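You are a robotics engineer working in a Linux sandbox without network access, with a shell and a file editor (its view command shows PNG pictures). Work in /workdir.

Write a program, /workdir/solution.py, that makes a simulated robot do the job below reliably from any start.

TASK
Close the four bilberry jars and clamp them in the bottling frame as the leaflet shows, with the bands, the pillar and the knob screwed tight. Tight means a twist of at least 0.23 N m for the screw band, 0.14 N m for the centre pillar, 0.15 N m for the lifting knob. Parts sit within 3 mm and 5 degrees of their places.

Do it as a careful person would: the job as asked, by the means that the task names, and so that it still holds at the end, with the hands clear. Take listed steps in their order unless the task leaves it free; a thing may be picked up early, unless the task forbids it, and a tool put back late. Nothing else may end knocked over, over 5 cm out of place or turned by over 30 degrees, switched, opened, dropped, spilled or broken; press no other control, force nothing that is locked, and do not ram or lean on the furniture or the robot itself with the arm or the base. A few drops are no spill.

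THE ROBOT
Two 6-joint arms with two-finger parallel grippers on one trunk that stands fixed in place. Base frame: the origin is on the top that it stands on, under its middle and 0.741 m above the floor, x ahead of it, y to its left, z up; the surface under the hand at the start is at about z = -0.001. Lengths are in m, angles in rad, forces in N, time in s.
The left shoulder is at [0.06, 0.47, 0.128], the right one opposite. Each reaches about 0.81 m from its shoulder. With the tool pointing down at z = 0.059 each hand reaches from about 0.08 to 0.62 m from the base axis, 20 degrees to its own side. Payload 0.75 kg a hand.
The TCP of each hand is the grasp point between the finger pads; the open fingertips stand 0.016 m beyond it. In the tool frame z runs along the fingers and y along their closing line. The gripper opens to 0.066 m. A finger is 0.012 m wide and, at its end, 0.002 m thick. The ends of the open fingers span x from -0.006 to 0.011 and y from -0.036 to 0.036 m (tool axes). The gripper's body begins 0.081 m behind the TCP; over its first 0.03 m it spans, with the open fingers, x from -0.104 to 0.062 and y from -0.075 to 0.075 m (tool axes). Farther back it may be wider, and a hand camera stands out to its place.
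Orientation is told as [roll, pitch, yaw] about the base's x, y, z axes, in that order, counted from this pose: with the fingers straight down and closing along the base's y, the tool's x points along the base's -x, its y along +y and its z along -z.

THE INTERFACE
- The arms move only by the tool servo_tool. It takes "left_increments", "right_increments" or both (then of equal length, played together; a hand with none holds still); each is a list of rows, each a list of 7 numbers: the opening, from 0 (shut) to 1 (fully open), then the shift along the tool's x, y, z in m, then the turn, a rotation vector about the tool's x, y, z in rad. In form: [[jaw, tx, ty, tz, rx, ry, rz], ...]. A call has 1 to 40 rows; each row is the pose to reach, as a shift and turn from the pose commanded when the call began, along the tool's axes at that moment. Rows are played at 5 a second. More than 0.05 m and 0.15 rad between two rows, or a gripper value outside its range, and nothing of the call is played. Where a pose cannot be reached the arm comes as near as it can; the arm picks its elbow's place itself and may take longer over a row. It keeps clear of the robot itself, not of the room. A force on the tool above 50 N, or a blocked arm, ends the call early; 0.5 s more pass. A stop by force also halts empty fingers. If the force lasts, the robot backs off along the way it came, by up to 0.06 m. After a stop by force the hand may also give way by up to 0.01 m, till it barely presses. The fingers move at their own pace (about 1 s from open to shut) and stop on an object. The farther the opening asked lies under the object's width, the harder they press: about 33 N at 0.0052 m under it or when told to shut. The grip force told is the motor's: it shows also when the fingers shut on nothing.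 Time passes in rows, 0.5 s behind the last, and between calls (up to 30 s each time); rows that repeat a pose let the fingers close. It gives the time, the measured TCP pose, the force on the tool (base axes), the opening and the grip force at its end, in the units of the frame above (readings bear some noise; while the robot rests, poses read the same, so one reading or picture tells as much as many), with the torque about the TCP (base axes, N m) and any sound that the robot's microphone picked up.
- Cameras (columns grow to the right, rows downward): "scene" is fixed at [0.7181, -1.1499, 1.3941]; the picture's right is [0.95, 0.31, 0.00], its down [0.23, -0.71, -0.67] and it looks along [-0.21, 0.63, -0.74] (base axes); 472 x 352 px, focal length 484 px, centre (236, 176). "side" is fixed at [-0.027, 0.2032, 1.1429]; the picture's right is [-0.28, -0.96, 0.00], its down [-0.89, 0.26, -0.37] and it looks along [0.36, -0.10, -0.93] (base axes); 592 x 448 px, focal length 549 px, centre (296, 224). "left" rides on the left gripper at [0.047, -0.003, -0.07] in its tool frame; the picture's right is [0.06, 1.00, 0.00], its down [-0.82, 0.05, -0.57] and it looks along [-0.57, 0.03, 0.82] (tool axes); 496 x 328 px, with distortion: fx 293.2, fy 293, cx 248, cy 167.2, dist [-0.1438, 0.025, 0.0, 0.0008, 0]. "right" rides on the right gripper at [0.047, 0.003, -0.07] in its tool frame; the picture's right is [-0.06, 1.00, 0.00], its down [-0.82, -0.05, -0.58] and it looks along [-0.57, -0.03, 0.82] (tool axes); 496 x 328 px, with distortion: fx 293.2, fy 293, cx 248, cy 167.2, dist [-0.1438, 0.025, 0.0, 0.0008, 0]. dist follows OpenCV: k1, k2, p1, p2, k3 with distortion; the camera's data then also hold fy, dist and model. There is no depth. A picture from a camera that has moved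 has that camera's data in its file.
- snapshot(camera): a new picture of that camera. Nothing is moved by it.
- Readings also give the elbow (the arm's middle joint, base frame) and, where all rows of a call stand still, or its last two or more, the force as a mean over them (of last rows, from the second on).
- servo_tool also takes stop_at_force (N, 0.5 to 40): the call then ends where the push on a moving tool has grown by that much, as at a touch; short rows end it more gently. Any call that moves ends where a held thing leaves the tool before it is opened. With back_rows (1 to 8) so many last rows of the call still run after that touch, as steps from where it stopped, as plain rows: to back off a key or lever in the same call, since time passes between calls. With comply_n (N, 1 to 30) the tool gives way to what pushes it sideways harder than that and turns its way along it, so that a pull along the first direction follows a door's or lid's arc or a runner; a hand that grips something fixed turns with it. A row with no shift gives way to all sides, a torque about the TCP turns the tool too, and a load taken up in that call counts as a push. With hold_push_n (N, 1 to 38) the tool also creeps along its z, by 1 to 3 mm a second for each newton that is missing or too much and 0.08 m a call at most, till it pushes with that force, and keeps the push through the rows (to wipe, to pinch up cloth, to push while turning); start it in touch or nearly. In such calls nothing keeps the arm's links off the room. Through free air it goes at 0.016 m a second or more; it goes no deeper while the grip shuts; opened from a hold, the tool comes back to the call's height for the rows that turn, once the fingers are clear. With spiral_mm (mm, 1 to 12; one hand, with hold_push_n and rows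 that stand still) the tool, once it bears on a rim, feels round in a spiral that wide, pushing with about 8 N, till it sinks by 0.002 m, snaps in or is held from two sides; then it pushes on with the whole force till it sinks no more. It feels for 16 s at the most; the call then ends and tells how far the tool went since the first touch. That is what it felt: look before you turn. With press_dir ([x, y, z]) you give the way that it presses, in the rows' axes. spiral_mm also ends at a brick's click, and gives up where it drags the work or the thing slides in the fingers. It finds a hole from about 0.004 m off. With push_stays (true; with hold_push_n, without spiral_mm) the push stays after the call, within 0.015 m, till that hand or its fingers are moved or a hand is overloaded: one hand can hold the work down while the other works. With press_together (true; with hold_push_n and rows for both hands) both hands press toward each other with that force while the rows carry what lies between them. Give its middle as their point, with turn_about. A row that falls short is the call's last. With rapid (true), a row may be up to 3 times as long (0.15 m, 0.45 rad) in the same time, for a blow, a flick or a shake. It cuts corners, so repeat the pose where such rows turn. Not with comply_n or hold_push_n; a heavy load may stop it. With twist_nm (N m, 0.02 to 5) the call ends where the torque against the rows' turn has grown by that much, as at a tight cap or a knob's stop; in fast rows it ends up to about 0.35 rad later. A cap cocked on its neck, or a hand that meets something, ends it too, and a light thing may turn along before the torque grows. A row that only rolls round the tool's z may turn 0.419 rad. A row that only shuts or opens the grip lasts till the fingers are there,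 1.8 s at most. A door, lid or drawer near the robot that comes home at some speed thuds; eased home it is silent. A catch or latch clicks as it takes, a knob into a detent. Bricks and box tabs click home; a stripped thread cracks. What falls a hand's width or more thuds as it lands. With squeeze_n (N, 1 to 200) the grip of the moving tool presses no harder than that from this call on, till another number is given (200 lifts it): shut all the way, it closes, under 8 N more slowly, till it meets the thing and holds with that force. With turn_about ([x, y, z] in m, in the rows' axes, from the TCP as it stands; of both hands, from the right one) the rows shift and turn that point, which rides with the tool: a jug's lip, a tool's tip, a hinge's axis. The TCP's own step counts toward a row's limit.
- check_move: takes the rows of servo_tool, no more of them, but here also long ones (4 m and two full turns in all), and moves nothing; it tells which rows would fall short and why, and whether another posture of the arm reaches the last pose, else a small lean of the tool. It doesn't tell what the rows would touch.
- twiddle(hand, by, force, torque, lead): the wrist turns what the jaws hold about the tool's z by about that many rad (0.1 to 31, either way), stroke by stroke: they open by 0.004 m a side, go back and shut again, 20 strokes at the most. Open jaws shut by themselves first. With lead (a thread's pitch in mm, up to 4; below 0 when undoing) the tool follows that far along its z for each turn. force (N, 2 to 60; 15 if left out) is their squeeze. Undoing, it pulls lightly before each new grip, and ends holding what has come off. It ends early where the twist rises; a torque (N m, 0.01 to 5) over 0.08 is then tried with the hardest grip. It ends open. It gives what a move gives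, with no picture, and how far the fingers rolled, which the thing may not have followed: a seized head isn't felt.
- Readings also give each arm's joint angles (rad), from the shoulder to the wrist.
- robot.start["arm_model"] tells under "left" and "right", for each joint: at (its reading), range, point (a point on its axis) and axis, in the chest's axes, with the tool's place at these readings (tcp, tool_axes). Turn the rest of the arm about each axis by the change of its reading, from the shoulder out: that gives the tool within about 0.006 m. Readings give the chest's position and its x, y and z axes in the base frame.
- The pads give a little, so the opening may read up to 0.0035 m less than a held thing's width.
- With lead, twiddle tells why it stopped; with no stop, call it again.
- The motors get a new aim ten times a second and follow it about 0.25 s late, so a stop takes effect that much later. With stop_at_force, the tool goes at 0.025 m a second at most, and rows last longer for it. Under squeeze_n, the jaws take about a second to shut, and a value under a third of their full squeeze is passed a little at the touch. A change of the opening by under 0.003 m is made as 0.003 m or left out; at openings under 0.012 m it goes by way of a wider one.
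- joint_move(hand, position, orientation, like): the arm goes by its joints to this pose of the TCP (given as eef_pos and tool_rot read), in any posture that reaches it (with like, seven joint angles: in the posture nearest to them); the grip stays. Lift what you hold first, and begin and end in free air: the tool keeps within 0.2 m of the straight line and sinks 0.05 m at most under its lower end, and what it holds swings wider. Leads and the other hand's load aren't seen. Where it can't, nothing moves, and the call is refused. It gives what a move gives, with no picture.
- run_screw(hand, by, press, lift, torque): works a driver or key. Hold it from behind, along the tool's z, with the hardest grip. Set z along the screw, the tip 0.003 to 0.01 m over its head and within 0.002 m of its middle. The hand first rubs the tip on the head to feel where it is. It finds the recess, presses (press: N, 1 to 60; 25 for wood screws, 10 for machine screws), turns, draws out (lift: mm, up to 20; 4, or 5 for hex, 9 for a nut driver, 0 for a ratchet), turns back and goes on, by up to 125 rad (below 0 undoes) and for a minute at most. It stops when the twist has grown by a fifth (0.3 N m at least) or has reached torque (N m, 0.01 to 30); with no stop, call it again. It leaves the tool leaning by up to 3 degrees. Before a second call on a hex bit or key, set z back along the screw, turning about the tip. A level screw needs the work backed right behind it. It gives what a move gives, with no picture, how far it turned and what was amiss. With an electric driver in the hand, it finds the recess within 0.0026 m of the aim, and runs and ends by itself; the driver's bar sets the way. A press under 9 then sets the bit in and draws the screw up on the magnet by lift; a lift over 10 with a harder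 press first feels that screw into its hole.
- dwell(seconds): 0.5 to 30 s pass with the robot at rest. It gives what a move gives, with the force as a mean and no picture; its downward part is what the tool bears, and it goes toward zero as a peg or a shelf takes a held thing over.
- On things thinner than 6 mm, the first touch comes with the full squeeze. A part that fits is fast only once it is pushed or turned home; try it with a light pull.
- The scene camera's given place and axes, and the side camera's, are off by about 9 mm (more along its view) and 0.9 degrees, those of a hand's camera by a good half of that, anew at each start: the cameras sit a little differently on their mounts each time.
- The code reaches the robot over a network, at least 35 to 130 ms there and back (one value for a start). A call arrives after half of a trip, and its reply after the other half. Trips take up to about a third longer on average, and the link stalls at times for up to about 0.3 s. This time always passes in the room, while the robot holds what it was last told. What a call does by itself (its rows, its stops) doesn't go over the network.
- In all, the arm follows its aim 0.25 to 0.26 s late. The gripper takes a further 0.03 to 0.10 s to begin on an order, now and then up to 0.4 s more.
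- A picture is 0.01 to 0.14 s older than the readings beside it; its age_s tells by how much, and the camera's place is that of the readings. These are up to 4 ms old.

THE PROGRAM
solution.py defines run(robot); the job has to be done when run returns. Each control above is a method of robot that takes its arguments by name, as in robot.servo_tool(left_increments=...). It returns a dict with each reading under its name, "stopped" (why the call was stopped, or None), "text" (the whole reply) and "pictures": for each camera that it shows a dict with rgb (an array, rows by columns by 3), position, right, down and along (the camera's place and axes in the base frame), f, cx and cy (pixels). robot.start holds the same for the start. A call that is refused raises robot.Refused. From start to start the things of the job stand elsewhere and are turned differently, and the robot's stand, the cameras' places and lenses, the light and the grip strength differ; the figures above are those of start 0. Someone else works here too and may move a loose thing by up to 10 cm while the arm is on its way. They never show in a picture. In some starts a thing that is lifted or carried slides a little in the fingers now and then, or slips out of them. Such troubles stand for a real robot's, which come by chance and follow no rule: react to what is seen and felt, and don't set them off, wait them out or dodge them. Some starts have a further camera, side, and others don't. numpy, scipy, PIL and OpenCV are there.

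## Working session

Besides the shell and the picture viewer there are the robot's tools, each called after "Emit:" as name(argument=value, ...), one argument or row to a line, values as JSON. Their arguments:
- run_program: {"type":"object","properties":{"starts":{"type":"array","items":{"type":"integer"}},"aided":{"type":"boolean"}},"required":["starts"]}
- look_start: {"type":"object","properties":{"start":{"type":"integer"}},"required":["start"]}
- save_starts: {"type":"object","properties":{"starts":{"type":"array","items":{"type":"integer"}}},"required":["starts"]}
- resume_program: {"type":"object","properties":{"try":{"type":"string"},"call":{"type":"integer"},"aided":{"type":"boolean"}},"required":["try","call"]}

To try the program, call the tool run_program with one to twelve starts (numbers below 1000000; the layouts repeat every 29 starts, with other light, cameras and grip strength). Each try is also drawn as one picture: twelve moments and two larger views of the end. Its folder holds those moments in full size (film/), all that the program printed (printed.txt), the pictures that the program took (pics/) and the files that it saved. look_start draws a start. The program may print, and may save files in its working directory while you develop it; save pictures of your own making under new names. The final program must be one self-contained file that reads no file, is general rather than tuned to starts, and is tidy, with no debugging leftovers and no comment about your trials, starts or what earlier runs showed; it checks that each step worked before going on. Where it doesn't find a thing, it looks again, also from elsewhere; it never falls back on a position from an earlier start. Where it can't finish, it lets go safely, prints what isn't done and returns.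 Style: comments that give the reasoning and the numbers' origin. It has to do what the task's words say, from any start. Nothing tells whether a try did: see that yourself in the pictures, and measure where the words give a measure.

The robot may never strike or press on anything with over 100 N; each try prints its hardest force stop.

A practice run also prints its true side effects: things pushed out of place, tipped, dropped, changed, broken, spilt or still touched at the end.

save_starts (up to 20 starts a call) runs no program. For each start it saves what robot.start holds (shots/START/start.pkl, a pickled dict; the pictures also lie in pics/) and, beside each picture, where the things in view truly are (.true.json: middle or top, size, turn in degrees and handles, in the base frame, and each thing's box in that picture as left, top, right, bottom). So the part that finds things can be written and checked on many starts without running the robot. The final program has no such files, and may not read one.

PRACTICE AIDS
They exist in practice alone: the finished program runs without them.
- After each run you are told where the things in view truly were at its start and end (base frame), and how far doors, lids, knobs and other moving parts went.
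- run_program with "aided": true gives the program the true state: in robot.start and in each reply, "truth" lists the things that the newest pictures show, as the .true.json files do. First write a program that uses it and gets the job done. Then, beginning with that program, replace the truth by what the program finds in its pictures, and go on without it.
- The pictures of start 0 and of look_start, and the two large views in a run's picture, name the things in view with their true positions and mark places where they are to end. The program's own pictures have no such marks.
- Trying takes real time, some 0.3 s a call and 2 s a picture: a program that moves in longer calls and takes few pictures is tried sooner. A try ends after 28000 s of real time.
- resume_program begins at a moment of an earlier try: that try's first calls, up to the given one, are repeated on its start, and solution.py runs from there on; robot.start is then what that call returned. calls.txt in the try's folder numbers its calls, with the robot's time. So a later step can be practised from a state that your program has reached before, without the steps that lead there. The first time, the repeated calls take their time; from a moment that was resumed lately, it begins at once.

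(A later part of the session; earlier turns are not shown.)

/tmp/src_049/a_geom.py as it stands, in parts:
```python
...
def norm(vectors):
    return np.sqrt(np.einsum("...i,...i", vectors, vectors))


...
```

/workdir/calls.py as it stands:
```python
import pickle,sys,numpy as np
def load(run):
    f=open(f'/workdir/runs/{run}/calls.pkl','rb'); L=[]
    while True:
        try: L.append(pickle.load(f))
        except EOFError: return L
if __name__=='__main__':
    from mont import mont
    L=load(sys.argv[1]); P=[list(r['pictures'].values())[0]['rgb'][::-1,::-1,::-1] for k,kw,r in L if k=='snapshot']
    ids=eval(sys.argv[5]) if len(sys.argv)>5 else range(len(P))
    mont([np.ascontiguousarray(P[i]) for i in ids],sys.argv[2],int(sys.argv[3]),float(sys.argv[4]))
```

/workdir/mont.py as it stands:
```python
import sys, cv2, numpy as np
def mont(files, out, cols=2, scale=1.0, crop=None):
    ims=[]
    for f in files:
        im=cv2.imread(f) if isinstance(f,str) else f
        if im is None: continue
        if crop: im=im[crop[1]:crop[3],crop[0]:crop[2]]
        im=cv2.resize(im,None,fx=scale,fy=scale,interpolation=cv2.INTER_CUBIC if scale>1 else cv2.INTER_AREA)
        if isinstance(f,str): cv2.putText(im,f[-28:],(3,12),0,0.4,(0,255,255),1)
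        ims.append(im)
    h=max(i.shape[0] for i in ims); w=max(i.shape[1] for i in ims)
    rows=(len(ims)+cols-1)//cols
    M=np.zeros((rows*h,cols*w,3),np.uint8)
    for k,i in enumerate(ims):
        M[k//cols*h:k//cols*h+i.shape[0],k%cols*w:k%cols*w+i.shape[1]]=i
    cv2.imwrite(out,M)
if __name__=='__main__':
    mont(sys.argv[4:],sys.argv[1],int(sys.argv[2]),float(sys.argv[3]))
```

Emit:
run_program(
  starts=[203,204,205,206,207,208,209,210,211,212,213,214],
  aided=true,
)

```text
start 203: the program ran to its end; ended at 2196 s after 1112 calls; force stops 0; side effects: none; picture: runs/049_start203/film.png
truly, at the start (base frame, m): bottling frame middle [0.336, 0.044, 0.022], turned -77.0 degrees; bilberry jar middle [0.097, 0.101, 0.039], turned -65.0 degrees; sealing ring middle [0.311, -0.131, 0.025], turned -82.0 degrees; glass disc middle [0.398, -0.201, 0.005], turned -79.0 degrees; bilberry jar middle [0.37, 0.318, 0.039], turned 172.0 degrees; sealing ring middle [0.384, -0.12, 0.025], turned -82.0 degrees; glass disc middle [0.136, -0.07, 0.005], turned -42.0 degrees; bilberry jar middle [0.463, 0.28, 0.039], turned -136.0 degrees; sealing ring middle [0.458, -0.109, 0.025], turned -82.0 degrees; glass disc middle [0.35, -0.382, 0.005], turned -72.0 degrees; bilberry jar middle [0.172, 0.299, 0.039], turned -47.0 degrees; sealing ring middle [0.531, -0.099, 0.025], turned -82.0 degrees; glass disc middle [0.551, -0.341, 0.005], turned -145.0 degrees; keeper plate middle [0.283, 0.486, 0.01], turned 81.0 degrees; screw band middle [0.438, -0.327, 0.009], turned 119.0 degrees; screw band middle [0.172, -0.173, 0.009], turned -28.0 degrees
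truly, at the end (base frame, m): bottling frame middle [0.335, 0.043, 0.022], turned -76.0 degrees; bilberry jar middle [0.295, -0.025, 0.046], turned -76.0 degrees; sealing ring middle [0.376, 0.112, 0.086], turned 44.0 degrees; glass disc middle [0.295, -0.024, 0.086], turned -107.0 degrees; bilberry jar middle [0.267, 0.084, 0.046], turned 104.0 degrees; sealing ring middle [0.295, -0.025, 0.086], turned -40.0 degrees; glass disc middle [0.376, 0.112, 0.086], turned -13.0 degrees; bilberry jar middle [0.404, 0.003, 0.046], turned -166.0 degrees; sealing ring middle [0.404, 0.003, 0.086], turned -53.0 degrees; glass disc middle [0.404, 0.003, 0.086], turned -47.0 degrees; bilberry jar middle [0.376, 0.112, 0.046], turned -76.0 degrees; sealing ring middle [0.267, 0.083, 0.086], turned -167.0 degrees; glass disc middle [0.268, 0.084, 0.086], turned -89.0 degrees; keeper plate middle [0.335, 0.043, 0.107], turned 2.0 degrees; screw band middle [0.404, 0.003, 0.085], turned 141.0 degrees; screw band middle [0.295, -0.025, 0.085], turned -51.0 degrees

start 204: the program ran to its end; ended at 2035 s after 994 calls; force stops 0; side effects: none; picture: runs/049_start204/film.png
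truly, at the start (base frame, m): bottling frame middle [0.236, 0.095, 0.018], turned -171.0 degrees; bilberry jar middle [0.396, 0.354, 0.036], turned -115.0 degrees; sealing ring middle [0.233, -0.083, 0.021], turned -97.0 degrees; glass disc middle [0.119, -0.07, 0.001], turned 112.0 degrees; bilberry jar middle [0.195, 0.328, 0.036], turned 53.0 degrees; sealing ring middle [0.306, -0.092, 0.021], turned -97.0 degrees; glass disc middle [0.213, -0.21, 0.001], turned -129.0 degrees; bilberry jar middle [0.509, 0.389, 0.036], turned 122.0 degrees; sealing ring middle [0.38, -0.1, 0.021], turned -97.0 degrees; glass disc middle [0.482, -0.021, 0.001], turned -20.0 degrees; bilberry jar middle [0.429, 0.221, 0.036], turned 69.0 degrees; sealing ring middle [0.453, -0.109, 0.021], turned -97.0 degrees; glass disc middle [0.399, -0.357, 0.001], turned -169.0 degrees; keeper plate middle [0.522, 0.566, 0.006], turned -168.0 degrees; screw band middle [0.321, -0.183, 0.005], turned -98.0 degrees; screw band middle [0.249, -0.342, 0.005], turned -133.0 degrees
truly, at the end (base frame, m): bottling frame middle [0.236, 0.096, 0.018], turned -171.0 degrees; bilberry jar middle [0.19, 0.032, 0.043], turned -172.0 degrees; sealing ring middle [0.172, 0.142, 0.082], turned 153.0 degrees; glass disc middle [0.282, 0.161, 0.083], turned 140.0 degrees; bilberry jar middle [0.282, 0.16, 0.043], turned 9.0 degrees; sealing ring middle [0.282, 0.16, 0.082], turned 45.0 degrees; glass disc middle [0.19, 0.032, 0.083], turned -115.0 degrees; bilberry jar middle [0.172, 0.142, 0.043], turned 9.0 degrees; sealing ring middle [0.19, 0.032, 0.082], turned 0.0 degrees; glass disc middle [0.173, 0.142, 0.083], turned 9.0 degrees; bilberry jar middle [0.3, 0.05, 0.043], turned 9.0 degrees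; sealing ring middle [0.3, 0.049, 0.082], turned -166.0 degrees; glass disc middle [0.3, 0.05, 0.083], turned -127.0 degrees; keeper plate middle [0.236, 0.097, 0.104], turned 98.0 degrees; screw band middle [0.19, 0.032, 0.081], turned -93.0 degrees; screw band middle [0.3, 0.05, 0.081], turned -34.0 degrees

start 205: the program ran to its end; ended at 2079 s after 998 calls; force stops 0; side effects: none; picture: runs/049_start205/film.png
truly, at the start (base frame, m): bottling frame middle [0.362, -0.022, 0.014], turned -75.0 degrees; bilberry jar middle [0.137, 0.062, 0.031], turned 15.0 degrees; sealing ring middle [0.324, -0.185, 0.017], turned -81.0 degrees; glass disc middle [0.223, -0.193, -0.003], turned -38.0 degrees; bilberry jar middle [0.421, 0.236, 0.031], turned 3.0 degrees; sealing ring middle [0.397, -0.174, 0.017], turned -81.0 degrees; glass disc middle [0.519, 0.018, -0.003], turned -141.0 degrees; bilberry jar middle [0.131, 0.181, 0.031], turned 29.0 degrees; sealing ring middle [0.47, -0.163, 0.017], turned -81.0 degrees; glass disc middle [0.149, -0.081, -0.003], turned 21.0 degrees; bilberry jar middle [0.263, 0.189, 0.031], turned 161.0 degrees; sealing ring middle [0.543, -0.151, 0.017], turned -81.0 degrees; glass disc middle [0.328, -0.292, -0.003], turned -149.0 degrees; keeper plate middle [0.26, 0.434, 0.002], turned 109.0 degrees; screw band middle [0.581, -0.427, 0.001], turned 65.0 degrees; screw band middle [0.482, -0.476, 0.001], turned -90.0 degrees
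truly, at the end (base frame, m): bottling frame middle [0.362, -0.023, 0.014], turned -75.0 degrees; bilberry jar middle [0.43, -0.062, 0.038], turned -76.0 degrees; sealing ring middle [0.43, -0.063, 0.077], turned 150.0 degrees; glass disc middle [0.293, 0.017, 0.078], turned -36.0 degrees; bilberry jar middle [0.293, 0.016, 0.038], turned -75.0 degrees; sealing ring middle [0.293, 0.016, 0.077], turned 13.0 degrees; glass disc middle [0.4, 0.046, 0.078], turned -156.0 degrees; bilberry jar middle [0.401, 0.046, 0.038], turned 15.0 degrees; sealing ring middle [0.322, -0.092, 0.077], turned -56.0 degrees; glass disc middle [0.43, -0.063, 0.078], turned -14.0 degrees; bilberry jar middle [0.322, -0.092, 0.038], turned -165.0 degrees; sealing ring middle [0.4, 0.045, 0.077], turned 39.0 degrees; glass disc middle [0.322, -0.092, 0.078], turned -120.0 degrees; keeper plate middle [0.361, -0.023, 0.099], turned 170.0 degrees; screw band middle [0.293, 0.016, 0.076], turned 118.0 degrees; screw band middle [0.43, -0.062, 0.076], turned -54.0 degrees

start 206: the program ran to its end; ended at 1939 s after 938 calls; force stops 0; side effects: none; picture: runs/049_start206/film.png
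truly, at the start (base frame, m): bottling frame middle [0.335, -0.011, 0.02], turned -80.0 degrees; bilberry jar middle [0.488, 0.127, 0.037], turned 119.0 degrees; sealing ring middle [0.299, -0.171, 0.023], turned -85.0 degrees; glass disc middle [0.255, -0.293, 0.003], turned 96.0 degrees; bilberry jar middle [0.242, 0.157, 0.037], turned -122.0 degrees; sealing ring middle [0.372, -0.164, 0.023], turned -85.0 degrees; glass disc middle [0.617, -0.392, 0.003], turned -39.0 degrees; bilberry jar middle [0.193, 0.251, 0.037], turned 6.0 degrees; sealing ring middle [0.446, -0.158, 0.023], turned -85.0 degrees; glass disc middle [0.347, -0.399, 0.003], turned 118.0 degrees; bilberry jar middle [0.392, 0.298, 0.037], turned -22.0 degrees; sealing ring middle [0.52, -0.152, 0.023], turned -85.0 degrees; glass disc middle [0.505, -0.053, 0.003], turned 34.0 degrees; keeper plate middle [0.269, 0.506, 0.008], turned -171.0 degrees; screw band middle [0.44, -0.312, 0.007], turned 63.0 degrees; screw band middle [0.253, -0.427, 0.007], turned -73.0 degrees
truly, at the end (base frame, m): bottling frame middle [0.334, -0.011, 0.02], turned -80.0 degrees; bilberry jar middle [0.289, -0.076, 0.044], turned 99.0 degrees; sealing ring middle [0.289, -0.076, 0.084], turned -62.0 degrees; glass disc middle [0.289, -0.076, 0.084], turned 113.0 degrees; bilberry jar middle [0.379, 0.054, 0.044], turned -171.0 degrees; sealing ring middle [0.399, -0.056, 0.084], turned -8.0 degrees; glass disc middle [0.269, 0.034, 0.084], turned 19.0 degrees; bilberry jar middle [0.269, 0.034, 0.044], turned 9.0 degrees; sealing ring middle [0.269, 0.034, 0.084], turned -11.0 degrees; glass disc middle [0.399, -0.056, 0.084], turned 147.0 degrees; bilberry jar middle [0.399, -0.056, 0.044], turned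 -80.0 degrees; sealing ring middle [0.379, 0.054, 0.084], turned -162.0 degrees; glass disc middle [0.379, 0.054, 0.084], turned 4.0 degrees; keeper plate middle [0.334, -0.011, 0.105], turned 97.0 degrees; screw band middle [0.399, -0.056, 0.083], turned 86.0 degrees; screw band middle [0.269, 0.034, 0.083], turned -36.0 degrees

start 207: the program ran to its end; ended at 2132 s after 1033 calls; force stops 0; side effects: none; picture: runs/049_start207/film.png
truly, at the start (base frame, m): bottling frame middle [0.179, 0.089, 0.02], turned -91.0 degrees; bilberry jar middle [0.532, 0.18, 0.038], turned -91.0 degrees; sealing ring middle [0.27, -0.112, 0.023], turned -97.0 degrees; glass disc middle [0.237, -0.284, 0.003], turned -38.0 degrees; bilberry jar middle [0.331, 0.282, 0.038], turned -76.0 degrees; sealing ring middle [0.343, -0.121, 0.023], turned -97.0 degrees; glass disc middle [0.455, -0.425, 0.003], turned -20.0 degrees; bilberry jar middle [0.339, -0.013, 0.038], turned 69.0 degrees; sealing ring middle [0.417, -0.13, 0.023], turned -97.0 degrees; glass disc middle [0.293, -0.369, 0.003], turned -89.0 degrees; bilberry jar middle [0.441, 0.245, 0.038], turned 53.0 degrees; sealing ring middle [0.49, -0.139, 0.023], turned -97.0 degrees; glass disc middle [0.149, -0.123, 0.003], turned -22.0 degrees; keeper plate middle [0.415, 0.5, 0.008], turned 115.0 degrees; screw band middle [0.6, -0.406, 0.007], turned -172.0 degrees; screw band middle [0.424, -0.312, 0.007], turned 76.0 degrees
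truly, at the end (base frame, m): bottling frame middle [0.179, 0.089, 0.02], turned -91.0 degrees; bilberry jar middle [0.234, 0.032, 0.045], turned 177.0 degrees; sealing ring middle [0.124, 0.146, 0.084], turned -69.0 degrees; glass disc middle [0.234, 0.032, 0.085], turned -10.0 degrees; bilberry jar middle [0.236, 0.144, 0.045], turned -93.0 degrees; sealing ring middle [0.236, 0.144, 0.084], turned -40.0 degrees; glass disc middle [0.124, 0.146, 0.085], turned 69.0 degrees; bilberry jar middle [0.122, 0.034, 0.045], turned 87.0 degrees; sealing ring middle [0.122, 0.034, 0.084], turned -60.0 degrees; glass disc middle [0.122, 0.034, 0.085], turned -32.0 degrees; bilberry jar middle [0.124, 0.146, 0.045], turned -2.0 degrees; sealing ring middle [0.234, 0.032, 0.084], turned 128.0 degrees; glass disc middle [0.236, 0.144, 0.085], turned -7.0 degrees; keeper plate middle [0.179, 0.09, 0.106], turned 11.0 degrees; screw band middle [0.124, 0.146, 0.083], turned 163.0 degrees; screw band middle [0.234, 0.032, 0.083], turned 112.0 degrees

start 208: the program ran to its end; ended at 2126 s after 1020 calls; force stops 0; side effects: none; picture: runs/049_start208/film.png
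truly, at the start (base frame, m): bottling frame middle [0.293, 0.127, 0.015], turned -95.0 degrees; bilberry jar middle [0.117, 0.165, 0.033], turned 148.0 degrees; sealing ring middle [0.221, -0.027, 0.018], turned -93.0 degrees; glass disc middle [0.522, -0.206, -0.002], turned 57.0 degrees; bilberry jar middle [0.334, 0.405, 0.033], turned 160.0 degrees; sealing ring middle [0.295, -0.031, 0.018], turned -93.0 degrees; glass disc middle [0.265, -0.114, -0.002], turned 140.0 degrees; bilberry jar middle [0.131, -0.06, 0.033], turned 126.0 degrees; sealing ring middle [0.369, -0.035, 0.018], turned -93.0 degrees; glass disc middle [0.332, -0.339, -0.002], turned 1.0 degrees; bilberry jar middle [0.404, 0.321, 0.033], turned 90.0 degrees; sealing ring middle [0.443, -0.039, 0.018], turned -93.0 degrees; glass disc middle [0.278, -0.249, -0.002], turned -2.0 degrees; keeper plate middle [0.321, 0.606, 0.003], turned -132.0 degrees; screw band middle [0.45, -0.335, 0.002], turned -58.0 degrees; screw band middle [0.158, -0.187, 0.002], turned -45.0 degrees
truly, at the end (base frame, m): bottling frame middle [0.292, 0.129, 0.015], turned -95.0 degrees; bilberry jar middle [0.352, 0.18, 0.04], turned 175.0 degrees; sealing ring middle [0.352, 0.18, 0.079], turned -141.0 degrees; glass disc middle [0.239, 0.19, 0.08], turned 145.0 degrees; bilberry jar middle [0.24, 0.189, 0.04], turned 85.0 degrees; sealing ring middle [0.24, 0.189, 0.079], turned -140.0 degrees; glass disc middle [0.352, 0.18, 0.08], turned 153.0 degrees; bilberry jar middle [0.342, 0.068, 0.04], turned 85.0 degrees; sealing ring middle [0.231, 0.078, 0.079], turned -113.0 degrees; glass disc middle [0.23, 0.077, 0.08], turned 45.0 degrees; bilberry jar middle [0.231, 0.078, 0.04], turned 85.0 degrees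; sealing ring middle [0.343, 0.068, 0.079], turned 84.0 degrees; glass disc middle [0.342, 0.068, 0.08], turned 12.0 degrees; keeper plate middle [0.292, 0.128, 0.101], turned 110.0 degrees; screw band middle [0.342, 0.068, 0.078], turned 39.0 degrees; screw band middle [0.231, 0.078, 0.078], turned -7.0 degrees

start 209: the program ran to its end; ended at 2268 s after 1094 calls; force stops 0; side effects: none; picture: runs/049_start209/film.png
truly, at the start (base frame, m): bottling frame middle [0.347, 0.08, 0.013], turned -87.0 degrees; bilberry jar middle [0.389, 0.38, 0.031], turned 142.0 degrees; sealing ring middle [0.305, -0.086, 0.016], turned -87.0 degrees; glass disc middle [0.226, -0.077, -0.004], turned -106.0 degrees; bilberry jar middle [0.125, 0.17, 0.031], turned -173.0 degrees; sealing ring middle [0.379, -0.083, 0.016], turned -87.0 degrees; glass disc middle [0.33, -0.169, -0.004], turned -103.0 degrees; bilberry jar middle [0.511, 0.142, 0.031], turned -165.0 degrees; sealing ring middle [0.453, -0.08, 0.016], turned -87.0 degrees; glass disc middle [0.57, -0.271, -0.004], turned 1.0 degrees; bilberry jar middle [0.294, 0.293, 0.031], turned -15.0 degrees; sealing ring middle [0.527, -0.076, 0.016], turned -87.0 degrees; glass disc middle [0.638, -0.146, -0.004], turned -108.0 degrees; keeper plate middle [0.343, 0.608, 0.001], turned -180.0 degrees; screw band middle [0.377, -0.265, 0.0], turned -82.0 degrees; screw band middle [0.158, -0.166, 0.0], turned -131.0 degrees
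truly, at the end (base frame, m): bottling frame middle [0.345, 0.081, 0.013], turned -86.0 degrees; bilberry jar middle [0.293, 0.021, 0.038], turned 93.0 degrees; sealing ring middle [0.397, 0.141, 0.077], turned 34.0 degrees; glass disc middle [0.397, 0.142, 0.078], turned -117.0 degrees; bilberry jar middle [0.285, 0.133, 0.038], turned -177.0 degrees; sealing ring middle [0.405, 0.029, 0.077], turned 31.0 degrees; glass disc middle [0.293, 0.021, 0.078], turned -134.0 degrees; bilberry jar middle [0.405, 0.029, 0.038], turned -177.0 degrees; sealing ring middle [0.293, 0.021, 0.077], turned -12.0 degrees; glass disc middle [0.405, 0.029, 0.078], turned 30.0 degrees; bilberry jar middle [0.397, 0.141, 0.038], turned -87.0 degrees; sealing ring middle [0.285, 0.133, 0.077], turned -143.0 degrees; glass disc middle [0.286, 0.132, 0.078], turned -86.0 degrees; keeper plate middle [0.345, 0.081, 0.099], turned 65.0 degrees; screw band middle [0.397, 0.141, 0.076], turned -1.0 degrees; screw band middle [0.405, 0.029, 0.076], turned -122.0 degrees

start 210: the program ran to its end; ended at 1936 s after 969 calls; force stops 0; side effects: none; picture: runs/049_start210/film.png
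truly, at the start (base frame, m): bottling frame middle [0.321, -0.019, 0.022], turned -82.0 degrees; bilberry jar middle [0.1, 0.241, 0.039], turned 43.0 degrees; sealing ring middle [0.296, -0.191, 0.025], turned -78.0 degrees; glass disc middle [0.427, -0.424, 0.005], turned -169.0 degrees; bilberry jar middle [0.132, 0.073, 0.039], turned 168.0 degrees; sealing ring middle [0.368, -0.175, 0.025], turned -78.0 degrees; glass disc middle [0.526, -0.36, 0.005], turned -5.0 degrees; bilberry jar middle [0.489, 0.014, 0.039], turned 20.0 degrees; sealing ring middle [0.441, -0.159, 0.025], turned -78.0 degrees; glass disc middle [0.117, -0.098, 0.005], turned 155.0 degrees; bilberry jar middle [0.33, 0.216, 0.039], turned -51.0 degrees; sealing ring middle [0.513, -0.144, 0.025], turned -78.0 degrees; glass disc middle [0.507, -0.276, 0.005], turned -94.0 degrees; keeper plate middle [0.326, 0.395, 0.01], turned 91.0 degrees; screw band middle [0.396, -0.28, 0.009], turned -77.0 degrees; screw band middle [0.152, -0.211, 0.009], turned -89.0 degrees
truly, at the end (base frame, m): bottling frame middle [0.32, -0.016, 0.022], turned -82.0 degrees; bilberry jar middle [0.256, 0.032, 0.046], turned 8.0 degrees; sealing ring middle [0.256, 0.032, 0.085], turned 25.0 degrees; glass disc middle [0.272, -0.08, 0.086], turned -109.0 degrees; bilberry jar middle [0.383, -0.063, 0.046], turned 98.0 degrees; sealing ring middle [0.272, -0.079, 0.085], turned 13.0 degrees; glass disc middle [0.383, -0.063, 0.086], turned 24.0 degrees; bilberry jar middle [0.272, -0.079, 0.046], turned 8.0 degrees; sealing ring middle [0.383, -0.063, 0.085], turned -4.0 degrees; glass disc middle [0.367, 0.047, 0.086], turned -171.0 degrees; bilberry jar middle [0.367, 0.047, 0.046], turned -81.0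 degrees; sealing ring middle [0.367, 0.047, 0.085], turned -152.0 degrees; glass disc middle [0.256, 0.032, 0.086], turned -49.0 degrees; keeper plate middle [0.32, -0.017, 0.107], turned 29.0 degrees; screw band middle [0.272, -0.079, 0.084], turned -56.0 degrees; screw band middle [0.383, -0.063, 0.084], turned -125.0 degrees

start 211: the program ran to its end; ended at 2338 s after 1114 calls; force stops 0; side effects: none; picture: runs/049_start211/film.png
truly, at the start (base frame, m): bottling frame middle [0.341, 0.078, 0.013], turned -89.0 degrees; bilberry jar middle [0.134, 0.31, 0.031], turned -153.0 degrees; sealing ring middle [0.327, -0.113, 0.016], turned -77.0 degrees; glass disc middle [0.221, -0.392, -0.003], turned -125.0 degrees; bilberry jar middle [0.241, 0.234, 0.031], turned -143.0 degrees; sealing ring middle [0.4, -0.096, 0.016], turned -77.0 degrees; glass disc middle [0.337, -0.232, -0.003], turned -156.0 degrees; bilberry jar middle [0.41, 0.349, 0.031], turned -127.0 degrees; sealing ring middle [0.472, -0.08, 0.016], turned -77.0 degrees; glass disc middle [0.45, -0.17, -0.003], turned -75.0 degrees; bilberry jar middle [0.232, 0.328, 0.031], turned 153.0 degrees; sealing ring middle [0.544, -0.064, 0.016], turned -77.0 degrees; glass disc middle [0.645, -0.073, -0.003], turned 134.0 degrees; keeper plate middle [0.306, 0.532, 0.001], turned 11.0 degrees; screw band middle [0.234, -0.298, 0.0], turned -47.0 degrees; screw band middle [0.419, -0.313, 0.0], turned -43.0 degrees
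truly, at the end (base frame, m): bottling frame middle [0.341, 0.078, 0.013], turned -89.0 degrees; bilberry jar middle [0.396, 0.135, 0.038], turned 179.0 degrees; sealing ring middle [0.286, 0.021, 0.077], turned 11.0 degrees; glass disc middle [0.284, 0.133, 0.078], turned -38.0 degrees; bilberry jar middle [0.284, 0.133, 0.038], turned 179.0 degrees; sealing ring middle [0.395, 0.135, 0.077], turned -26.0 degrees; glass disc middle [0.397, 0.023, 0.078], turned -142.0 degrees; bilberry jar middle [0.398, 0.023, 0.038], turned 179.0 degrees; sealing ring middle [0.284, 0.133, 0.077], turned -35.0 degrees; glass disc middle [0.285, 0.021, 0.078], turned -109.0 degrees; bilberry jar middle [0.286, 0.021, 0.038], turned 89.0 degrees; sealing ring middle [0.398, 0.024, 0.077], turned -156.0 degrees; glass disc middle [0.396, 0.135, 0.078], turned 177.0 degrees; keeper plate middle [0.34, 0.078, 0.099], turned -102.0 degrees; screw band middle [0.286, 0.021, 0.076], turned -40.0 degrees; screw band middle [0.284, 0.133, 0.076], turned 11.0 degrees

start 212: the program ran to its end; ended at 2152 s after 1041 calls; force stops 0; side effects: none; picture: runs/049_start212/film.png
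truly, at the start (base frame, m): bottling frame middle [0.314, 0.012, 0.022], turned -99.0 degrees; bilberry jar middle [0.102, 0.042, 0.04], turned -26.0 degrees; sealing ring middle [0.232, -0.125, 0.025], turned -101.0 degrees; glass disc middle [0.122, -0.066, 0.005], turned -58.0 degrees; bilberry jar middle [0.357, 0.255, 0.04], turned 126.0 degrees; sealing ring middle [0.305, -0.139, 0.025], turned -101.0 degrees; glass disc middle [0.107, -0.15, 0.005], turned 136.0 degrees; bilberry jar middle [0.49, 0.11, 0.04], turned 101.0 degrees; sealing ring middle [0.377, -0.153, 0.025], turned -101.0 degrees; glass disc middle [0.307, -0.393, 0.005], turned 152.0 degrees; bilberry jar middle [0.582, 0.316, 0.04], turned 166.0 degrees; sealing ring middle [0.45, -0.168, 0.025], turned -101.0 degrees; glass disc middle [0.482, -0.048, 0.005], turned -27.0 degrees; keeper plate middle [0.353, 0.434, 0.01], turned -100.0 degrees; screw band middle [0.035, -0.226, 0.009], turned 52.0 degrees; screw band middle [0.301, -0.263, 0.009], turned -180.0 degrees
truly, at the end (base frame, m): bottling frame middle [0.313, 0.013, 0.022], turned -99.0 degrees; bilberry jar middle [0.36, -0.052, 0.047], turned -99.0 degrees; sealing ring middle [0.377, 0.06, 0.086], turned -159.0 degrees; glass disc middle [0.377, 0.06, 0.087], turned -30.0 degrees; bilberry jar middle [0.267, 0.077, 0.047], turned 80.0 degrees; sealing ring middle [0.249, -0.033, 0.086], turned 167.0 degrees; glass disc middle [0.359, -0.052, 0.087], turned 108.0 degrees; bilberry jar middle [0.249, -0.033, 0.047], turned 80.0 degrees; sealing ring middle [0.359, -0.051, 0.086], turned -35.0 degrees; glass disc middle [0.248, -0.033, 0.087], turned -148.0 degrees; bilberry jar middle [0.378, 0.059, 0.047], turned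 81.0 degrees; sealing ring middle [0.267, 0.077, 0.086], turned -178.0 degrees; glass disc middle [0.267, 0.078, 0.087], turned -30.0 degrees; keeper plate middle [0.314, 0.013, 0.108], turned 168.0 degrees; screw band middle [0.36, -0.052, 0.085], turned 12.0 degrees; screw band middle [0.267, 0.077, 0.085], turned -142.0 degrees

start 213: the program ran to its end; ended at 2074 s after 984 calls; force stops 0; side effects: none; picture: runs/049_start213/film.png
truly, at the start (base frame, m): bottling frame middle [0.22, 0.073, 0.017], turned -71.0 degrees; bilberry jar middle [0.288, 0.282, 0.035], turned -88.0 degrees; sealing ring middle [0.307, -0.088, 0.02], turned -85.0 degrees; glass disc middle [0.403, 0.024, 0.0], turned -120.0 degrees; bilberry jar middle [0.116, 0.318, 0.035], turned 19.0 degrees; sealing ring middle [0.381, -0.082, 0.02], turned -85.0 degrees; glass disc middle [0.407, -0.335, 0.0], turned 78.0 degrees; bilberry jar middle [0.456, 0.219, 0.035], turned -12.0 degrees; sealing ring middle [0.455, -0.075, 0.02], turned -85.0 degrees; glass disc middle [0.165, -0.177, 0.0], turned -127.0 degrees; bilberry jar middle [0.45, 0.324, 0.035], turned 31.0 degrees; sealing ring middle [0.528, -0.069, 0.02], turned -85.0 degrees; glass disc middle [0.313, -0.169, 0.0], turned -94.0 degrees; keeper plate middle [0.283, 0.59, 0.005], turned 82.0 degrees; screw band middle [0.411, -0.161, 0.004], turned 20.0 degrees; screw band middle [0.523, -0.15, 0.004], turned 2.0 degrees
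truly, at the end (base frame, m): bottling frame middle [0.22, 0.073, 0.017], turned -71.0 degrees; bilberry jar middle [0.149, 0.108, 0.042], turned -163.0 degrees; sealing ring middle [0.255, 0.144, 0.081], turned 33.0 degrees; glass disc middle [0.255, 0.145, 0.082], turned -130.0 degrees; bilberry jar middle [0.186, 0.002, 0.042], turned 19.0 degrees; sealing ring middle [0.186, 0.001, 0.081], turned -26.0 degrees; glass disc middle [0.185, 0.001, 0.082], turned 138.0 degrees; bilberry jar middle [0.255, 0.145, 0.042], turned 19.0 degrees; sealing ring middle [0.292, 0.038, 0.081], turned 1.0 degrees; glass disc middle [0.149, 0.107, 0.082], turned -129.0 degrees; bilberry jar middle [0.291, 0.038, 0.042], turned 17.0 degrees; sealing ring middle [0.149, 0.108, 0.081], turned 109.0 degrees; glass disc middle [0.291, 0.038, 0.082], turned -114.0 degrees; keeper plate middle [0.22, 0.073, 0.103], turned -34.0 degrees; screw band middle [0.186, 0.002, 0.08], turned -1.0 degrees; screw band middle [0.291, 0.038, 0.08], turned -21.0 degrees

start 214: the program ran to its end; ended at 2156 s after 1108 calls; force stops 0; side effects: none; picture: runs/049_start214/film.png
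truly, at the start (base frame, m): bottling frame middle [0.313, 0.053, 0.014], turned -81.0 degrees; bilberry jar middle [0.102, 0.221, 0.032], turned 87.0 degrees; sealing ring middle [0.307, -0.106, 0.017], turned -78.0 degrees; glass disc middle [0.194, -0.302, -0.003], turned 144.0 degrees; bilberry jar middle [0.188, 0.288, 0.032], turned 173.0 degrees; sealing ring middle [0.379, -0.091, 0.017], turned -78.0 degrees; glass disc middle [0.408, -0.283, -0.003], turned 114.0 degrees; bilberry jar middle [0.206, 0.196, 0.032], turned 26.0 degrees; sealing ring middle [0.452, -0.075, 0.017], turned -78.0 degrees; glass disc middle [0.141, -0.068, -0.003], turned 175.0 degrees; bilberry jar middle [0.247, 0.393, 0.032], turned 111.0 degrees; sealing ring middle [0.524, -0.059, 0.017], turned -78.0 degrees; glass disc middle [0.322, -0.236, -0.003], turned -24.0 degrees; keeper plate middle [0.238, 0.579, 0.002], turned -88.0 degrees; screw band middle [0.47, -0.178, 0.001], turned 84.0 degrees; screw band middle [0.586, -0.227, 0.001], turned -76.0 degrees
truly, at the end (base frame, m): bottling frame middle [0.312, 0.054, 0.014], turned -81.0 degrees; bilberry jar middle [0.377, 0.008, 0.039], turned 99.0 degrees; sealing ring middle [0.248, 0.1, 0.078], turned -39.0 degrees; glass disc middle [0.266, -0.009, 0.079], turned 159.0 degrees; bilberry jar middle [0.248, 0.1, 0.039], turned -172.0 degrees; sealing ring middle [0.266, -0.011, 0.078], turned 178.0 degrees; glass disc middle [0.247, 0.1, 0.079], turned 157.0 degrees; bilberry jar middle [0.266, -0.01, 0.039], turned 8.0 degrees; sealing ring middle [0.378, 0.007, 0.078], turned -2.0 degrees; glass disc middle [0.358, 0.118, 0.079], turned -160.0 degrees; bilberry jar middle [0.358, 0.118, 0.039], turned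 8.0 degrees; sealing ring middle [0.359, 0.118, 0.078], turned 38.0 degrees; glass disc middle [0.377, 0.007, 0.079], turned 4.0 degrees; keeper plate middle [0.312, 0.054, 0.1], turned 165.0 degrees; screw band middle [0.248, 0.1, 0.077], turned -175.0 degrees; screw band middle [0.358, 0.118, 0.077], turned -7.0 degrees
```

```bash
cd /workdir; cat lr; ./lr 049 | cut -c1-200 | head -70
```

```text
#!/bin/bash
# lr RUN : per start, one-line digest
for d in runs/$1*; do python3 - $d <<'P'
import sys,re
o=[]; L=open(sys.argv[1]+'/log.txt').read().split('\n'); st=0
for k,l in enumerate(L):
    n=l[:4].strip()
    if 'STIR' in l: st+=1
    if 'PUT' in l:
        w=l.split(' | ')[0].split()[-1]; o.append({'pillar':'I'}.get(w,w[0].upper())+'s'*st); st=0
    if 'TROUBLE' in l: o.append('[%s %s]'%(n,re.sub('the |sealing |glass |screw |bottling ','',l.split('TROUBLE ')[1])[:50])); st=0
    if 'SEARCH' in l: o.append('?' if 'False' in l else '??')
    for w in('BINDS','REGRIP','WEDGED'):
        if w in l: o.append(w.lower()+n)
    if 'DONE' in l: o.append('DONE '+n)
    if 'FATAL' in l: o.append('FATAL '+n+' '+next((x for x in L[k+1:] if x and x[0]!=' '),'')[-90:])
print(sys.argv[1].split('start')[1],' '.join(o))
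P
done
203 J J [138 jar does not go in] ? [176 jar does not go in] ? [192 jar needs another grip] J J R R R R D D D D B B B Bs Is P Ks DONE 1110
204 J J J J [177 fingers did not close properly on ring] R R [311 fingers did not close properly on ring] R wedged389 R D D D D B Bss B B I P K DONE 992
205 [55 jar is not where it was] ? J J J J R R R [363 fingers did not close properly on ring] wedged389 R D D D D Bs B B B I P K DONE 996
206 J J J J wedged195 wedged198 wedged201 R R R wedged371 R D D D D B B B B I P Kss DONE 936
207 J J [118 jar is not where it was] ? J J [232 fingers did not close properly on ring] R R R R D D D D B B B B I P K DONE 1031
208 J J J J R R R R D D D D B B B B I P Kss DONE 1018
209 J J J J R R wedged311 wedged314 wedged317 wedged320 [329 ring is not where it was] ? ? R R D D D D B B [706 band is not where it was] ? B B I [936 keeper plate slipped out of fingers] ? P K DONE 1
210 J [85 jar needs another grip] J J J R R wedged309 [333 fingers did not close properly on ring] R R D D D D B B B Bss I P K DONE 967
211 Js Js J Js [229 ring sits askew] R [333 ring sits askew] R R R D D D D B B B B I P Ks DONE 1112
212 ? ? ? ? J ? ? ? J J J R R R R D D D D Bs Bss B Bss I P Ks DONE 1039
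213 ? J Js Jsss Jss R R R [379 fingers did not close properly on ring] R D D D D B Bs B B I P K DONE 982
214 J J [121 jar slid in fingers] ? Js J wedged223 wedged226 wedged229 wedged232 R R R R [463 disc slipped out of fingers] ? D D D D B B [780 band is not where it was] ? Bs B I P Ks DONE 1106
```

View /workdir/runs/049_start203/film.png

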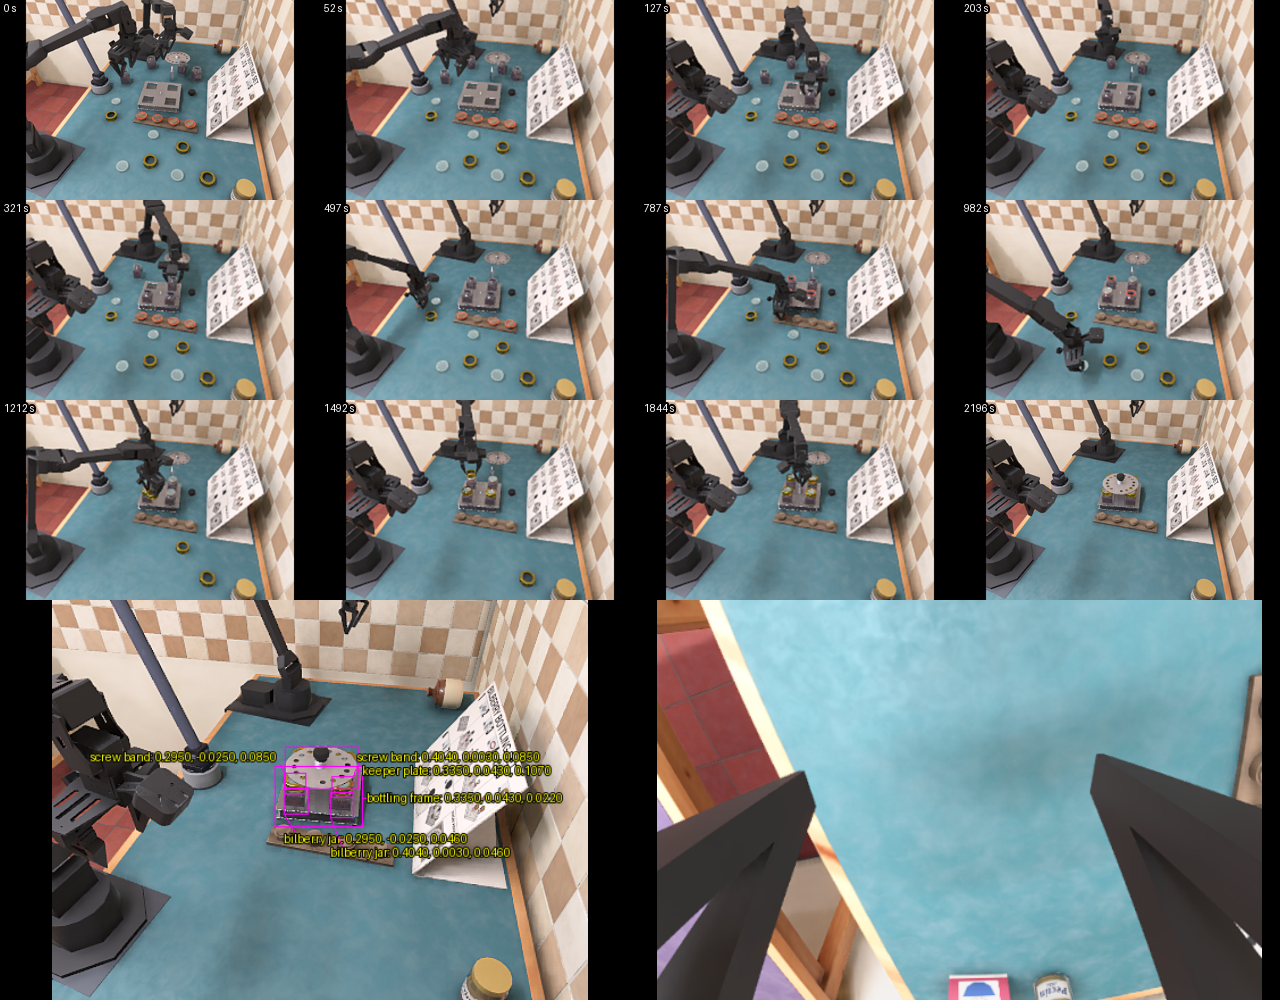

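```bash
cd /workdir && for d in runs/049*; do echo -n "${d#runs/049_start} "; grep SCREWED $d/log.txt | awk '{printf "%.0f/%.2f/%.0f  ", $(NF-2),$(NF-1),$NF}'; echo; done; echo; awk '$1>=112 && $1<=140' runs/049_start203/log.txt | cut -c1-150; echo; grep -B4 "did not close" runs/049*/log.txt | grep -E "shut" | cut -c15-120
```

```text
203 13/0.43/-4  13/0.39/-1  13/0.39/0  15/0.43/-2  19/0.26/-3  38/0.28/1  
204 13/0.45/-1  13/0.45/-1  13/0.45/2  13/0.43/-2  19/0.29/1  38/0.30/-1  
205 13/0.39/-1  13/0.46/-0  13/0.46/-1  13/0.41/-3  19/0.28/-2  38/0.28/-5  
206 13/0.42/0  13/0.48/-1  13/0.46/-1  13/0.47/-3  19/0.26/-4  39/0.28/-2  
207 13/0.39/-4  13/0.52/-3  13/0.40/-2  13/0.39/-1  19/0.26/-0  38/0.36/-2  
208 13/0.40/-2  13/0.46/-1  13/0.41/-1  13/0.43/-2  19/0.32/-0  40/0.27/1  
209 13/0.46/-4  13/0.47/1  13/0.41/0  13/0.44/-3  19/0.26/1  38/0.27/0  
210 13/0.46/1  13/0.46/-0  13/0.46/1  13/0.44/-3  19/0.26/-1  38/0.28/1  
211 13/0.46/-2  13/0.44/-2  13/0.46/-7  13/0.41/-2  19/0.26/-0  38/0.27/-1  
212 13/0.44/-0  13/0.50/0  13/0.40/1  15/0.41/-3  19/0.28/-2  38/0.29/-1  
213 13/0.42/0  13/0.44/-0  13/0.45/-2  13/0.40/-1  19/0.27/-0  38/0.28/-0  
214 13/0.44/-2  13/0.41/1  13/0.49/-3  13/0.41/-2  19/0.28/-1  38/0.27/-4  

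112 SEE 11 frame bottling frame sup 0.91 seen 0.18 d [ 0.71  0.13 -0.72] [-0.34  0.46  1.67]
112 SEE 12 set jar sup 0.67 seen 1.00 d [ 0.22 -0.15  0.83] [-1.55 -9.47 -4.26]
112   RESULT jar [-0.21  0.13 -0.84] tilt 0.5 sup 0.67 | TRUE off 3 top 88 tilt 0 fr -77 [335.  44.]
112   PUT jar | TRUE off 3 top 88 tilt 0 fr -77 [335.  44.]
112 SAVED
112 ===== jar left lean 0 cost 0.181 [169.35 300.21  78.5 ] [374.02 113.65  86.22]
114 SEE 13 take jar sup 0.85 seen 1.00 d [1.29 0.52 0.5 ] [ 0.05  0.13 43.07]
116 SEE 14 take jar sup 0.85 seen 1.00 d [ 0.51  0.15 -0.4 ] [ 0.01  0.02 -8.54]
117     centre [-4.68  7.97]
118     centre [-1.1   0.12]
119     centre [0.19 0.14]
120     lower 8.611 0.1701 0
122   shut [-0.08  0.79 -0.27] [ 1. -1.  0.] 0.0515 33.1
125 SEE 15 held jar sup 0.65 seen 0.96 d [ 0.36 -0.04  6.59] [ 6.09 18.96 -1.91]
125 SEE 16 frame bottling frame sup 0.79 seen 0.18 d [-0.78 -1.06 -0.07] [-0.27  0.03  0.79]
127     centre [-0.59  1.29]
128     centre [-0.55  0.85]
129     centre [0.4  0.36]
130     lower 9 10.44 2.428
130   pose [ 0.22  1.12 29.44] tilt [-13.  14.] F [-4.  3.  4.] w 0.0515
130   STIR 0.004
132     lower 5.507 1.941 0
133     lower 1.941 0.7425 0
134     lower 1 -1.731 0
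134   pose [-1.16 -0.11 17.27] tilt [ 5. -2.] F [-0.  2.  1.] w 0.0515
135   pose [-1.04 -0.01  6.17] tilt [1. 2.] F [ 2. -3.  7.] w 0.0515
135   STIR 0.003
137     lower 6.353 6.256 6.331
137   pose [-0.28  0.94  6.26] tilt [-1.  6.] F [-5.  6.  6.] w 0.0515
137   STIR 0.005
138   pose [-0.28  0.88  6.26] tilt [-0.  6.] F [-6.  7.  2.] w 0.0515
138   pose [-0.28  0.88  6.26] tilt [-0.  6.] F [-6.  7.  2.] w 0.0515
138 TROUBLE the jar does not go in

204/log.txt-177   shut [ 0.01 -1.94  2.77] [1. 4. 2.] 0.0471 6.4
204/log.txt-311   shut [0.03 0.81 3.26] [6. 5. 3.] 0.0463 5.8
205/log.txt-363   shut [-0.63 -0.72 -5.09] [7. 4. 1.] 0 19.4
207/log.txt-232   shut [-1.99  0.26 -3.9 ] [-2. -2. -2.] 0 0.1
210/log.txt-333   shut [-2.53 -0.27 -4.79] [-1. -0.  2.] 0 25.8
213/log.txt-379   shut [ 0.08 -0.38  3.23] [5. 8. 5.] 0.0469 5.4
```

```bash
cd /workdir && awk '$1<=125' runs/049_start212/log.txt | grep -E "SEARCH|found jar|====" | cut -c1-130; echo; awk '$1>=100 && $1<=150' runs/049_start213/log.txt | grep -E "SEE|pose|STIR|====|RESULT" | cut -c1-150 | head -40
```

```text
 49   found jar 0.7114 True 0.6363 [103.01  43.94  81.45]
 49   found jar 0.7483 True 0.4462 [353.58 259.57  81.45]
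 49   found jar 0.7245 True 0.3133 [488.67 117.57  81.45]
 49 SEARCH jar False [ 502.   -542.     81.45]
 55 SEARCH jar False [ 478.   -614.     81.45]
 61 SEARCH jar False [ 518.   -622.     81.45]
 67 SEARCH jar False [ 538.   -554.     81.45]
 73 ===== jar left lean 0.05 cost 1.5 [488.53 118.64  78.82] [251.04 -29.21  85.82]
102 SEARCH jar False [489.45 118.46  79.27]

107   pose [-1.34 -0.02 23.45] tilt [-8.  9.] F [-3.  9.  8.] w 0.0522
107   STIR 0.004
110   pose [-1.52  0.02 18.52] tilt [-4.  3.] F [ 0.  1. -1.] w 0.0522
113   pose [-2.03 -0.12  0.36] tilt [  3. -10.] F [-2.  4.  4.] w 0.0522
113   pose [-2.03 -0.12  0.36] tilt [  3. -10.] F [-2.  4.  4.] w 0.0522
118 SEE 11 frame bottling frame sup 0.89 seen 0.64 d [ 0.92  0.27 -0.27] [-2.68 -1.06 -5.18]
118 SEE 12 set jar sup 0.65 seen 1.00 d [ 0.78  0.16 -0.01] [-3.55  5.92 -3.59]
118   RESULT jar [-0.07  0.8   0.01] tilt 0.4 sup 0.65 | TRUE off 4 top 88 tilt 0 fr -71 [220.  73.]
118 ===== jar left lean 0 cost 0.2917 [456.04 318.86  76.21] [294.01  35.6   83.7 ]
120 SEE 13 take jar sup 0.81 seen 1.00 d [ 0.5  -0.7   0.04] [ 0.14 -0.13 28.65]
122 SEE 14 take jar sup 0.82 seen 0.99 d [0.29 0.17 0.05] [-0.01 -0.02 36.82]
131 SEE 15 held jar sup 0.60 seen 0.96 d [-0.1   1.08 -0.34] [-0.36 -2.48 -0.21]
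131 SEE 16 frame bottling frame sup 0.97 seen 0.12 d [-0.46  0.1  -0.27] [-0.07 -0.13  0.42]
137   pose [-0.61  0.17 23.79] tilt [-7.  4.] F [-3.  7.  9.] w 0.0522
137   STIR 0.004
138   pose [-0.63  0.24 23.79] tilt [-6.  3.] F [-4.  7.  3.] w 0.0522
138   STIR 0.006
139   pose [-0.77  0.04 23.57] tilt [-3.  0.] F [-1. -0.  8.] w 0.0522
139   STIR 0.008
144   pose [-1.03  0.1  16.21] tilt [-1. -8.] F [-2.  5. -3.] w 0.0522
147   pose [-1.13  0.08 -0.01] tilt [-1. -8.] F [-1.  0.  5.] w 0.0522
147   pose [-1.13  0.08 -0.01] tilt [-1. -8.] F [-1.  0.  5.] w 0.0522
```

```bash
cd /workdir && awk '$1>=139 && $1<=222' runs/049_start203/log.txt | grep -E "SEE|pose|STIR|====|RESULT|shut|TROUBLE" | cut -c1-140; python3 - <<'E'
from lab import *
L=load('049_start203')
for i in (116,125,161,162,163,164,165):
    if L[i][0]=='snapshot':
        j=i-1
        while 'left_eef_pos' not in L[j][2]: j-=1
        p=np.array(L[j][2]['left_eef_pos']); t=min([t for t in L[i][2]['truth'] if 'jar' in t['name']],key=lambda t:norm(t['centre']-p)); print(i,(t['centre']-p)*1e3,t['tilt'])
E
python3 mont.py /tmp/o.png 3 0.45 runs/049_start203/seen/015.jpg $(grep "held jar" runs/049_start203/log.txt | awk 'NR>3&&NR<6{printf "runs/049_start203/seen/%03d.jpg ",$3}')
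```

```text
142   pose [-0.35  0.24  6.12] tilt [-5. 22.] F [-2.  5. 13.] w 0.0515
142   pose [-0.35  0.24  6.12] tilt [-5. 22.] F [-2.  5. 13.] w 0.0515
152 ===== jar left lean 0 cost 0.2036 [366.64 318.6   78.5 ] [373.22 112.6   85.58]
154 SEE 17 take jar sup 0.87 seen 1.00 d [1.75 0.45 0.05] [0.   0.01 5.34]
156 SEE 18 take jar sup 0.82 seen 1.00 d [ 0.02  0.14 -0.24] [ -0.02  -0.03 -21.02]
162   shut [ 0.25  0.09 -0.24] [-1.  2.  3.] 0.0515 32.9
165 SEE 19 held jar sup 0.64 seen 0.95 d [ 0.57 -0.36 -0.27] [ 1.14 -7.19  0.96]
165 SEE 20 frame bottling frame sup 0.79 seen 0.18 d [-0.02 -0.1   0.2 ] [-0.45 -0.15  1.92]
171   pose [-0.75  0.08 18.75] tilt [-3.  1.] F [0. 0. 1.] w 0.0515
172   pose [-0.34  0.35  5.6 ] tilt [-3.  1.] F [ 2. -2.  7.] w 0.0515
172   STIR 0.003
174   pose [-0.32  0.53  5.6 ] tilt [-1.  1.] F [-4.  4.  7.] w 0.0515
174   STIR 0.005
176   pose [-0.35  0.84  5.29] tilt [-1.  1.] F [-1.  2.  8.] w 0.0515
176   pose [-0.35  0.84  5.29] tilt [-1.  1.] F [-1.  2.  8.] w 0.0515
176 TROUBLE the jar does not go in
180   pose [-1.23  1.23  4.84] tilt [-19.  14.] F [-5.  4. 10.] w 0.0515
180   pose [-1.23  1.23  4.84] tilt [-19.  14.] F [-5.  4. 10.] w 0.0515
190 ===== jar left lean 0 cost 0.2005 [253.79 255.59  78.5 ] [373.26 112.49  85.32]
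192 SEE 21 take jar sup 0.82 seen 1.00 d [ 0.24  0.24 -0.08] [ -0.16  -0.45 281.32]
192 TROUBLE the jar needs another grip
192 ===== jar left lean 0 cost 0.1812 [134.18 182.18  78.5 ] [373.26 112.49  85.32]
194 SEE 22 take jar sup 0.78 seen 1.00 d [0.93 0.36 0.43] [ 0.04 -0.04 22.44]
196 SEE 23 take jar sup 0.79 seen 1.00 d [ 0.29 -0.13 -0.45] [ -0.06   0.03 -26.55]
201   shut [-0.04  0.18 -1.17] [1. 1. 4.] 0.0515 32.8
204 SEE 24 held jar sup 0.66 seen 0.94 d [ 0.56  0.13 -0.36] [ 0.67 -7.08  0.84]
204 SEE 25 frame bottling frame sup 0.78 seen 0.17 d [ 0.09 -0.25  0.11] [-0.28  0.01 -0.8 ]
210   pose [-1.61 -0.02 18.21] tilt [-2. -9.] F [-0.  2. -1.] w 0.0515
213   pose [-2.57 -0.37  0.65] tilt [-1. -7.] F [-2.  2.  5.] w 0.0515
213   pose [-2.57 -0.37  0.65] tilt [-1. -7.] F [-2.  2.  5.] w 0.0515
218 SEE 26 frame bottling frame sup 0.89 seen 0.59 d [ 0.92  0.62 -0.55] [ 0.86  1.3  -7.17]
218 SEE 27 set jar sup 0.62 seen 1.00 d [ 0.84 -0.33  0.25] [-6.67 -6.6  -4.02]
218   RESULT jar [-0.52  0.74 -0.26] tilt 0.5 sup 0.62 | TRUE off 4 top 88 tilt 0 fr -76 [335.  44.]
218 ===== jar left lean 0 cost 0.09063 [253.7  255.91  78.58] [264.02  87.37  86.17]
220 SEE 28 take jar sup 0.87 seen 1.00 d [ 0.11 -0.06  0.36] [ 0.12  0.09 25.95]
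222 SEE 29 take jar sup 0.81 seen 1.00 d [ 0.19  0.01 -0.23] [  0.05   0.05 -27.45]
116 [ -2.6   3.2 -70.2] 0
125 [ -1.    4.3 -20.1] 4
165 [ -0.1   2.9 -13.3] 1
```

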